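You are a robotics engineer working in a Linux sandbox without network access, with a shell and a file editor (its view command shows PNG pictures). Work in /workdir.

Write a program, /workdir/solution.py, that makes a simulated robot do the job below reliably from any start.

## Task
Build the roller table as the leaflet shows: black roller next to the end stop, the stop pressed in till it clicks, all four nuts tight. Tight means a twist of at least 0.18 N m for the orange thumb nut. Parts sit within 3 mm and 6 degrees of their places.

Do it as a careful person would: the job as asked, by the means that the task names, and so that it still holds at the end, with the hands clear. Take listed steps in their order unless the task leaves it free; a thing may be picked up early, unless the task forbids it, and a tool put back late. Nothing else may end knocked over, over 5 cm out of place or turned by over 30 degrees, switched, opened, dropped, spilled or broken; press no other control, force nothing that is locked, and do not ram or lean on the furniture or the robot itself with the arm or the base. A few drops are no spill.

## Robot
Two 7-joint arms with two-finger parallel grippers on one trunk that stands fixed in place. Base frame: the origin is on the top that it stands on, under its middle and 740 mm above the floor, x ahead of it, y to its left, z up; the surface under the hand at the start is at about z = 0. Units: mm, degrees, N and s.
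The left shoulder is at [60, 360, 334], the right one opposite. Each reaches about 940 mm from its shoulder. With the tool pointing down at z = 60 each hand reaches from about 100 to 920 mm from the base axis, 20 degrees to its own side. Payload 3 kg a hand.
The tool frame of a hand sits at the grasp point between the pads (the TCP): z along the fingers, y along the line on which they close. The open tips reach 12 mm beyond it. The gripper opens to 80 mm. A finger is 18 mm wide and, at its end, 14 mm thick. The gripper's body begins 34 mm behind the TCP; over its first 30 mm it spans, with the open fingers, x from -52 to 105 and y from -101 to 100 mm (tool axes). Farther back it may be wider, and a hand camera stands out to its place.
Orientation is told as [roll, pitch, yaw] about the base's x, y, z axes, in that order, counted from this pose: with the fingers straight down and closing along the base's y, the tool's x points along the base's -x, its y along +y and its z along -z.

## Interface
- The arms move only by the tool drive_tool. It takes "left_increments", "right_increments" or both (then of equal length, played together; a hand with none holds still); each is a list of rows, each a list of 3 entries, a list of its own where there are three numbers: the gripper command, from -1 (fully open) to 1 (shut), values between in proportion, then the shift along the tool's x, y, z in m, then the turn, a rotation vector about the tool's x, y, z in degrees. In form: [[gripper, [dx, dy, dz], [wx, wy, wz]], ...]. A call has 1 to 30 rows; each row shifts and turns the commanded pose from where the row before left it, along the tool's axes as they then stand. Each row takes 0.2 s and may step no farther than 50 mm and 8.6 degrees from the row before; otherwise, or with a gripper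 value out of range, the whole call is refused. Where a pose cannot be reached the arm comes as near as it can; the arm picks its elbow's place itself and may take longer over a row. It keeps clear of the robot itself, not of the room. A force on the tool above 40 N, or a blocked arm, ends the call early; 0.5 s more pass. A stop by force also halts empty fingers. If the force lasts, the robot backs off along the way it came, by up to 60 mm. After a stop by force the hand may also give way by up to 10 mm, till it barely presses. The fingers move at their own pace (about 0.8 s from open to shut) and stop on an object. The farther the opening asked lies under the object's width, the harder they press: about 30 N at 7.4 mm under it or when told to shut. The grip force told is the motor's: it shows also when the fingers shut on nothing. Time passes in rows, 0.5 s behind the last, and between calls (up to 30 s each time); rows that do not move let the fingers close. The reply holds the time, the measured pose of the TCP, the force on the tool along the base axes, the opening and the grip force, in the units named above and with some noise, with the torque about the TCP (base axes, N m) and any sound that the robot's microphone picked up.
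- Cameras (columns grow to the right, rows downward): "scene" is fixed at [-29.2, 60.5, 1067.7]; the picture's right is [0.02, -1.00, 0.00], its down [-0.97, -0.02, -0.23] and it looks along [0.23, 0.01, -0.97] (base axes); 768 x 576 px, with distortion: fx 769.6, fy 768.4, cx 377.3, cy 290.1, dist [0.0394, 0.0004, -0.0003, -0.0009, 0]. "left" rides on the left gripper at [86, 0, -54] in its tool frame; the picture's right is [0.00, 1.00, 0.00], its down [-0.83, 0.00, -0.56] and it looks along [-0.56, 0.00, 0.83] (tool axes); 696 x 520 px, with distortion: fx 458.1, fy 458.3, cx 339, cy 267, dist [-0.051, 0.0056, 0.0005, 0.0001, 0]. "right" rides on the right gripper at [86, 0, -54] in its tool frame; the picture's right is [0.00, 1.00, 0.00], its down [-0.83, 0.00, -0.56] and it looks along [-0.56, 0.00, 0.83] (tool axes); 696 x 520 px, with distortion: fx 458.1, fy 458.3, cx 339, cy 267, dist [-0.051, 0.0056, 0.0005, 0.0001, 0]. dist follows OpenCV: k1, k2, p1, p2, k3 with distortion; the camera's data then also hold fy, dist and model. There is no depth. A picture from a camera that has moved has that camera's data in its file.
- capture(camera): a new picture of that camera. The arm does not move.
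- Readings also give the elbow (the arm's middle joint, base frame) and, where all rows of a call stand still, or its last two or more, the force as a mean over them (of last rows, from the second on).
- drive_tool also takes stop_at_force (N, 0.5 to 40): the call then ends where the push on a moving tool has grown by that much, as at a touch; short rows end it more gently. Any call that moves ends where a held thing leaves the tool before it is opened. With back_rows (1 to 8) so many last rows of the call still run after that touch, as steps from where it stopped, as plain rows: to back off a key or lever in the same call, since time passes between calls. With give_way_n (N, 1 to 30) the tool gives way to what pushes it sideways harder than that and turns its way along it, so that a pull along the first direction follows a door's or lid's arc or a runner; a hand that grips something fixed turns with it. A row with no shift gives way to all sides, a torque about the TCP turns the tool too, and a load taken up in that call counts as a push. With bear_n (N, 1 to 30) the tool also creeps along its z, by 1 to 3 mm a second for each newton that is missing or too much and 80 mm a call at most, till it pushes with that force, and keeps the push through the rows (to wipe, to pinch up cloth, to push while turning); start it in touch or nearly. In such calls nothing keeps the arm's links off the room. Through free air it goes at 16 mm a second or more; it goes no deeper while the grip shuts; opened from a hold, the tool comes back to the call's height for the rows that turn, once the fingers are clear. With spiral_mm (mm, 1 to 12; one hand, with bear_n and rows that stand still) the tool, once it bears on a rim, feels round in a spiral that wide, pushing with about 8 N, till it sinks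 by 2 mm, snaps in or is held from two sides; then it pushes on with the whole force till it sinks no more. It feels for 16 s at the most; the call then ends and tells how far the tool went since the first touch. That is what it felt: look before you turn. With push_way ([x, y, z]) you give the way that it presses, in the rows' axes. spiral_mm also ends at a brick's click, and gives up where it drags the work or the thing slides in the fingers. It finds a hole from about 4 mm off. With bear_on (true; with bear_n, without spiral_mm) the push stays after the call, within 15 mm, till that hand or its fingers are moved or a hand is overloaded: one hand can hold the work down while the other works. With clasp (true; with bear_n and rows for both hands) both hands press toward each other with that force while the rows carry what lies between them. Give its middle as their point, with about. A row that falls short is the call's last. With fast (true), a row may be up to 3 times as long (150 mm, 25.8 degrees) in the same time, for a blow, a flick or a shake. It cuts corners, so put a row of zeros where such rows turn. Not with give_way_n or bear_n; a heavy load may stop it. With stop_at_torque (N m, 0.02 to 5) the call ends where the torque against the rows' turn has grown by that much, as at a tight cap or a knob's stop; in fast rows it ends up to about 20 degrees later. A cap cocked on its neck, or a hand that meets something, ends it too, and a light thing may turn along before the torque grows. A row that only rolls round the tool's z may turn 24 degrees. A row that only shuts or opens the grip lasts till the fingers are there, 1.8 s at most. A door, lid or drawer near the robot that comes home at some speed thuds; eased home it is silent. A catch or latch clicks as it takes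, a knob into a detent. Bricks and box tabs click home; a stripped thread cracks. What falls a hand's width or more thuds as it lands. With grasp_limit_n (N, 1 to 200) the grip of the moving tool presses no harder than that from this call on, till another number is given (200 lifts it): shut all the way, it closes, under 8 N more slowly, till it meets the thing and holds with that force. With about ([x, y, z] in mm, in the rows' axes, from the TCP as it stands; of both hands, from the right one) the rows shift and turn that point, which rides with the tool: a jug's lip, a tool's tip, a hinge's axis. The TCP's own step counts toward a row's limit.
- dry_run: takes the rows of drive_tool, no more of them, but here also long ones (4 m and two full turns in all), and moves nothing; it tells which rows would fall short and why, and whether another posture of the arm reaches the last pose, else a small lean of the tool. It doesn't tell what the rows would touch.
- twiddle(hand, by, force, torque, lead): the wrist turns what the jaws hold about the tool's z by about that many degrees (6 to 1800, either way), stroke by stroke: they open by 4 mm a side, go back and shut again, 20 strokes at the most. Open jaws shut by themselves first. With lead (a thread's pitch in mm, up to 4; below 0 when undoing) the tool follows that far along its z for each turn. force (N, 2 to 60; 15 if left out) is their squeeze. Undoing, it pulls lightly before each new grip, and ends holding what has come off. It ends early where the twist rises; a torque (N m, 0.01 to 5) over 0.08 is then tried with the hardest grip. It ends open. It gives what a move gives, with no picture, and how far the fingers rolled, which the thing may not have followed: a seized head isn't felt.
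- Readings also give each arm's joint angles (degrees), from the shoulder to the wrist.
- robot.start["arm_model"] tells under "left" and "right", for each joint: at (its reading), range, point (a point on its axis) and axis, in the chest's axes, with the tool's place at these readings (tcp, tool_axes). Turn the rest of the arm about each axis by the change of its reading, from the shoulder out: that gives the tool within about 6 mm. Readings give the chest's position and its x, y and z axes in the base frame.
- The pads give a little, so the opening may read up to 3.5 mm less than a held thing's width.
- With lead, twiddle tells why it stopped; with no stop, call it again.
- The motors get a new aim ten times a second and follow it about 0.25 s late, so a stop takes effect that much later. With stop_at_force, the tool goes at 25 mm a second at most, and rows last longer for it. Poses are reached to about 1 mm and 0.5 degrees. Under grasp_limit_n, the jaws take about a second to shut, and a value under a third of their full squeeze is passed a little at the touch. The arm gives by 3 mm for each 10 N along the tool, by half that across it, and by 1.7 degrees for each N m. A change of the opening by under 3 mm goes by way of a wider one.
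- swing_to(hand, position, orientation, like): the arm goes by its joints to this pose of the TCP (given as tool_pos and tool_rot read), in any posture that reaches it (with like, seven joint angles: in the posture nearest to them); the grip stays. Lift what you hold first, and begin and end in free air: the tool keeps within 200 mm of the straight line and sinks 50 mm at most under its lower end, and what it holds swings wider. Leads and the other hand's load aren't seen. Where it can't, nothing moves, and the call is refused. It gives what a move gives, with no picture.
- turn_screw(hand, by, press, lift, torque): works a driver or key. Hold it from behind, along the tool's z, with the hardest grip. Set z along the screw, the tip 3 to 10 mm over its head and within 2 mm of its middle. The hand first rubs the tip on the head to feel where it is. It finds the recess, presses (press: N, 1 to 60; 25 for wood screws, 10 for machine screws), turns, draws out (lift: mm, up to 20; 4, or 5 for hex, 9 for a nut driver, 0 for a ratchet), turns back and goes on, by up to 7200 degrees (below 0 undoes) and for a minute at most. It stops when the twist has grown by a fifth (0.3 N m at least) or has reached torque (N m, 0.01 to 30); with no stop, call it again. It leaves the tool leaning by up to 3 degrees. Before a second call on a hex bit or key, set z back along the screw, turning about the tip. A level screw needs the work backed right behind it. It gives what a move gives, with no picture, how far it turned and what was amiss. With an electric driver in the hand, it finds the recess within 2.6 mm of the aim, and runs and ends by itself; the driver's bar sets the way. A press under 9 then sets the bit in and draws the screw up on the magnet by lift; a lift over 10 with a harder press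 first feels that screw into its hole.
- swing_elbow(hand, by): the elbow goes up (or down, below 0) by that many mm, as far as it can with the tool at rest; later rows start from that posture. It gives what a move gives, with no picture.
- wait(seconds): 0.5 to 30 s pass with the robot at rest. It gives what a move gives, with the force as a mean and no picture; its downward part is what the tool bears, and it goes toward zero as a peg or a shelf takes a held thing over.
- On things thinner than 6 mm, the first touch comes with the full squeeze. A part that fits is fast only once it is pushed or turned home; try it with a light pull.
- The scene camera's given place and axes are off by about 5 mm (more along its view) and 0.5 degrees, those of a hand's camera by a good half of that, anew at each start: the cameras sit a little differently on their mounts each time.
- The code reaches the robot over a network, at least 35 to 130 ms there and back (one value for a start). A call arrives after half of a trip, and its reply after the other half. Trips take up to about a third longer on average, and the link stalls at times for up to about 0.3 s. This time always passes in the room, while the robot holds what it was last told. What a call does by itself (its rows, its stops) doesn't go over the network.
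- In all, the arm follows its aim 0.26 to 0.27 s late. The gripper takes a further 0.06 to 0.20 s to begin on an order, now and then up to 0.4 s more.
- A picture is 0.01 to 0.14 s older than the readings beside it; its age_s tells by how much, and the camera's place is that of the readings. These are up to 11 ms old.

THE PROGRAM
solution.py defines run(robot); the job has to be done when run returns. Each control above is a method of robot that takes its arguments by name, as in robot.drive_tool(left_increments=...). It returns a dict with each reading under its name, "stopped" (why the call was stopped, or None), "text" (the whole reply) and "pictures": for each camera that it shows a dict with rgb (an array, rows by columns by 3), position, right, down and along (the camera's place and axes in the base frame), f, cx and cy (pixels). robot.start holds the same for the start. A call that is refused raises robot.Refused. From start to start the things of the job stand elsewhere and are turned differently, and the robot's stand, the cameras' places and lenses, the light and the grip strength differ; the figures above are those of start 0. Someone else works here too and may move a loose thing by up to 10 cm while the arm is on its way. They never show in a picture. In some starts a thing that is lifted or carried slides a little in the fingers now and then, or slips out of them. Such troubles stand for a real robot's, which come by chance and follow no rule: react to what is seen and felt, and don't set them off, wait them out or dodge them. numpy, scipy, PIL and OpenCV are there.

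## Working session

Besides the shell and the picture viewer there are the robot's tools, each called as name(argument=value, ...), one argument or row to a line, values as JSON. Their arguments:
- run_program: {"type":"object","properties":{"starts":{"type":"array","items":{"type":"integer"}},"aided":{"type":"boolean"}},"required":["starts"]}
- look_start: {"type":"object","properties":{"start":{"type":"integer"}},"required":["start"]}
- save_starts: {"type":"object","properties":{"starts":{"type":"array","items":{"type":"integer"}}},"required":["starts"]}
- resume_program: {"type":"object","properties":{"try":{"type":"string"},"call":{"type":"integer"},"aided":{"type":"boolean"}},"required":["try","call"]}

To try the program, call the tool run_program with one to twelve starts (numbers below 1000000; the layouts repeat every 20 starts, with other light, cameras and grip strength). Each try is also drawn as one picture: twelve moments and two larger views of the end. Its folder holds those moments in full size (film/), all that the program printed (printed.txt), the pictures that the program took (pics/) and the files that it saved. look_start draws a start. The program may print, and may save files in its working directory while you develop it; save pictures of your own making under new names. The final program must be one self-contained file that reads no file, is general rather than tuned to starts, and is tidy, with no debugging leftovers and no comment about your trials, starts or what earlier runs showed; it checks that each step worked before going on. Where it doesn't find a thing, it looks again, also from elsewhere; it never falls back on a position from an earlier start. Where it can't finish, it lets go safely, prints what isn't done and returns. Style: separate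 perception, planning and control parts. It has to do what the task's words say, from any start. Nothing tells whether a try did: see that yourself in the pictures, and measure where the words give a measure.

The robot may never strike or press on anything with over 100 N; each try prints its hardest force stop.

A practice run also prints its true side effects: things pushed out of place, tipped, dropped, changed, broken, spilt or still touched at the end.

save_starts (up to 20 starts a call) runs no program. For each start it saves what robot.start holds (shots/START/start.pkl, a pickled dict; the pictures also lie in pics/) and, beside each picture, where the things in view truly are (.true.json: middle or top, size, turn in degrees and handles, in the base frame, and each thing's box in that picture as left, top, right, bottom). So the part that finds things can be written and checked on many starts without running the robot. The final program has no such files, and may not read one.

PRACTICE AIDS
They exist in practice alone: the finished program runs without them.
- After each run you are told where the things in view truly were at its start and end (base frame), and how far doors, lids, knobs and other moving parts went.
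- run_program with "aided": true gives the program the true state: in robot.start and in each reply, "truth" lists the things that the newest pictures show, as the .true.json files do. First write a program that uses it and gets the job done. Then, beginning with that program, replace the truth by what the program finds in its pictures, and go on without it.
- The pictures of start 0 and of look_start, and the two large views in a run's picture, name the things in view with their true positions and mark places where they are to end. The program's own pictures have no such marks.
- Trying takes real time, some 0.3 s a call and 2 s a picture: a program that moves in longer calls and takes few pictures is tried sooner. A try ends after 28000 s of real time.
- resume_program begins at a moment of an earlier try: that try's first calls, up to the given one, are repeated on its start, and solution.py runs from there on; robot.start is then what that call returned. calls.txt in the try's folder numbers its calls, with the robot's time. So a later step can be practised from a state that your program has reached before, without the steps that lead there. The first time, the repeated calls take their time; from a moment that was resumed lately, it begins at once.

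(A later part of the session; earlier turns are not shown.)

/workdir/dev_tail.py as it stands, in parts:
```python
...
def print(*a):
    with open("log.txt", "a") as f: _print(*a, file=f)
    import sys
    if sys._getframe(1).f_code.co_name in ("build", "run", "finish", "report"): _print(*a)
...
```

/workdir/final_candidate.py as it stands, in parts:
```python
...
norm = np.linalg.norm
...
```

```bash
cd /workdir && cmp solution.py final_candidate.py && ls runs/049_start109 runs/049_start109/film && cat runs/049_start*/printed.txt | sort | uniq -c && python - <<'E'
import numpy as np
# true end places from the run report: frame (x, y, yaw), then the parts' (x, y)
D={109:((270,130,-79),[(249,242),(257,203),(265,164),(272,125),(279,85),(287,46)],[(311,152),(225,135)],[(295,231),(209,214),(326,74),(240,57)],(295,5)),
110:((257,135,-94),[(265,249),(262,209),(259,169),(256,129),(254,89),(252,49)],[(302,147),(214,151)],[(307,226),(209,72),(297,66),(219,231)],(249,7)),
111:((301,128,-97),[(316,241),(310,201),(306,161),(300,122),(294,82),(290,42)],[(260,146),(347,136)],[(356,215),(269,226),(336,56),(248,68)],(284,1)),
112:((280,123,-85),[(271,236),(275,196),(278,157),(280,117),(284,77),(287,37)],[(236,132),(324,139)],[(317,220),(229,213),(330,60),(242,53)],(291,-5)),
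113:((294,135,-88),[(289,249),(292,209),(294,169),(295,129),(296,90),(299,49)],[(338,151),(249,147)],[(334,231),(246,227),(341,71),(253,67)],(300,7)),
114:((278,130,-86),[(270,245),(274,204),(276,165),(278,125),(281,85),(283,45)],[(321,147),(233,142)],[(316,227),(228,221),(326,68),(239,62)],(287,3)),
115:((255,127,-88),[(252,241),(253,200),(253,161),(255,121),(255,81),(258,41)],[(298,142),(211,140)],[(296,222),(213,59),(301,62),(208,219)],(258,-1)),
116:((297,125,-97),[(311,239),(306,198),(300,160),(296,120),(290,80),(286,40)],[(255,145),(342,134)],[(352,213),(265,224),(332,55),(245,65)],(281,-2)),
117:((271,125,-99),[(289,238),(282,198),(276,158),(270,119),(264,80),(258,40)],[(317,133),(230,145)],[(329,211),(217,67),(304,53),(242,225)],(251,-1)),
118:((273,137,-92),[(277,251),(275,210),(274,171),(273,131),(272,91),(271,51)],[(317,149),(229,152)],[(320,229),(227,72),(315,70),(232,232)],(269,9)),
119:((292,133,-81),[(275,246),(281,206),(287,167),(293,127),(299,88),(306,48)],[(333,153),(247,140)],[(321,232),(234,219),(345,74),(258,61)],(311,6)),
120:((297,126,-90),[(298,240),(297,199),(297,159),(297,120),(297,80),(296,40)],[(342,139),(254,141)],[(342,219),(254,220),(340,59),(252,60)],(296,-2))}
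for s,((x,y,a),ro,ra,nu,st) in D.items():
    c,n=np.cos(np.radians(a)),np.sin(np.radians(a)); R=np.array([[c,n],[-n,c]])
    f=lambda p:(np.array(p)-(x,y))@R.T+(13.5,0)
    e=[np.linalg.norm(f(ro)-np.c_[[-100,-60,-20,20,60,100],np.zeros(6)],axis=1).max(),
       np.linalg.norm(np.abs(f(ra))-(0,44),axis=1).max(),np.linalg.norm(np.abs(f(nu))-(80,44),axis=1).max(),np.linalg.norm(f(st)-(142,0))]
    print(s,'worst mm (rollers, rails, nuts, stop):',np.round(e,1))
E
```

```text
runs/049_start109:
calls.txt
film
film.png
pics
printed.txt
solution.py

runs/049_start109/film:
00_0s.png
01_44s.png
02_77s.png
03_115s.png
04_178s.png
05_253s.png
06_315s.png
07_441s.png
08_609s.png
09_793s.png
10_880s.png
11_1026s.png
     12 The roller table is built.
      1 nut: the nut is no longer where it was
      1 rail: the rail is no longer where it was
      1 silver roller: the silver roller is no longer where it was
      1 silver roller: the silver roller slipped out of the fingers
109 worst mm (rollers, rails, nuts, stop): [1.8 0.8 0.9 1.2]
110 worst mm (rollers, rails, nuts, stop): [1.1 1.6 0.9 1. ]
111 worst mm (rollers, rails, nuts, stop): [1.3 1.3 1.4 1.4]
112 worst mm (rollers, rails, nuts, stop): [1.4 1.9 1.3 0.2]
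113 worst mm (rollers, rails, nuts, stop): [2.  1.1 1.2 1.6]
114 worst mm (rollers, rails, nuts, stop): [1.8 1.6 1.4 1.2]
115 worst mm (rollers, rails, nuts, stop): [1.7 1.1 0.3 1.5]
116 worst mm (rollers, rails, nuts, stop): [2.1 1.2 1.5 0.6]
117 worst mm (rollers, rails, nuts, stop): [1.  1.6 0.8 0.9]
118 worst mm (rollers, rails, nuts, stop): [1.1 0.5 1.1 0.6]
119 worst mm (rollers, rails, nuts, stop): [1.2 0.8 1.1 1.1]
120 worst mm (rollers, rails, nuts, stop): [1.1 1.8 1.1 1.1]
```

View /workdir/runs/049_start114/film.png

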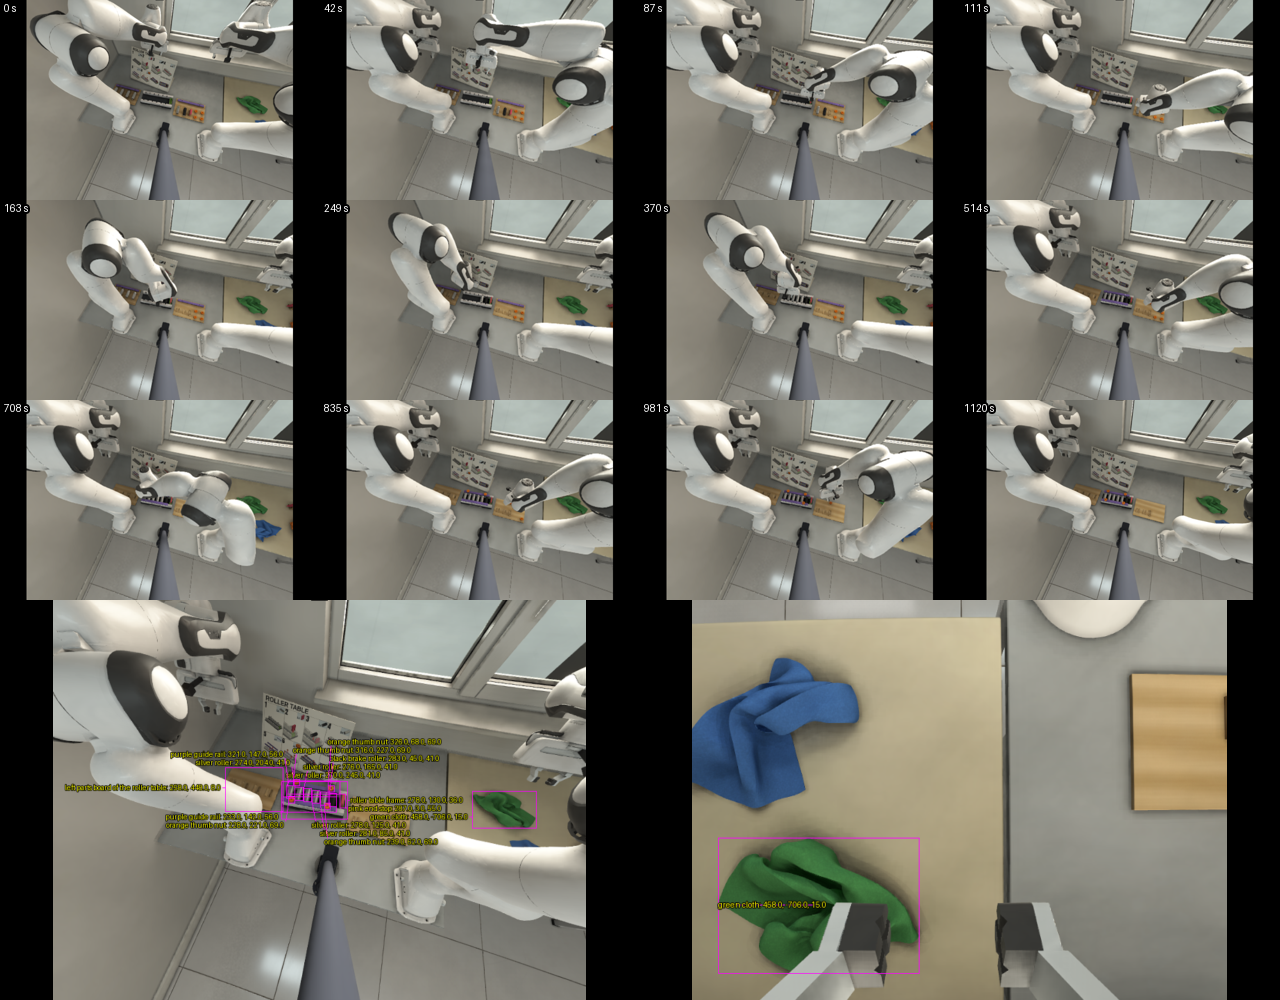

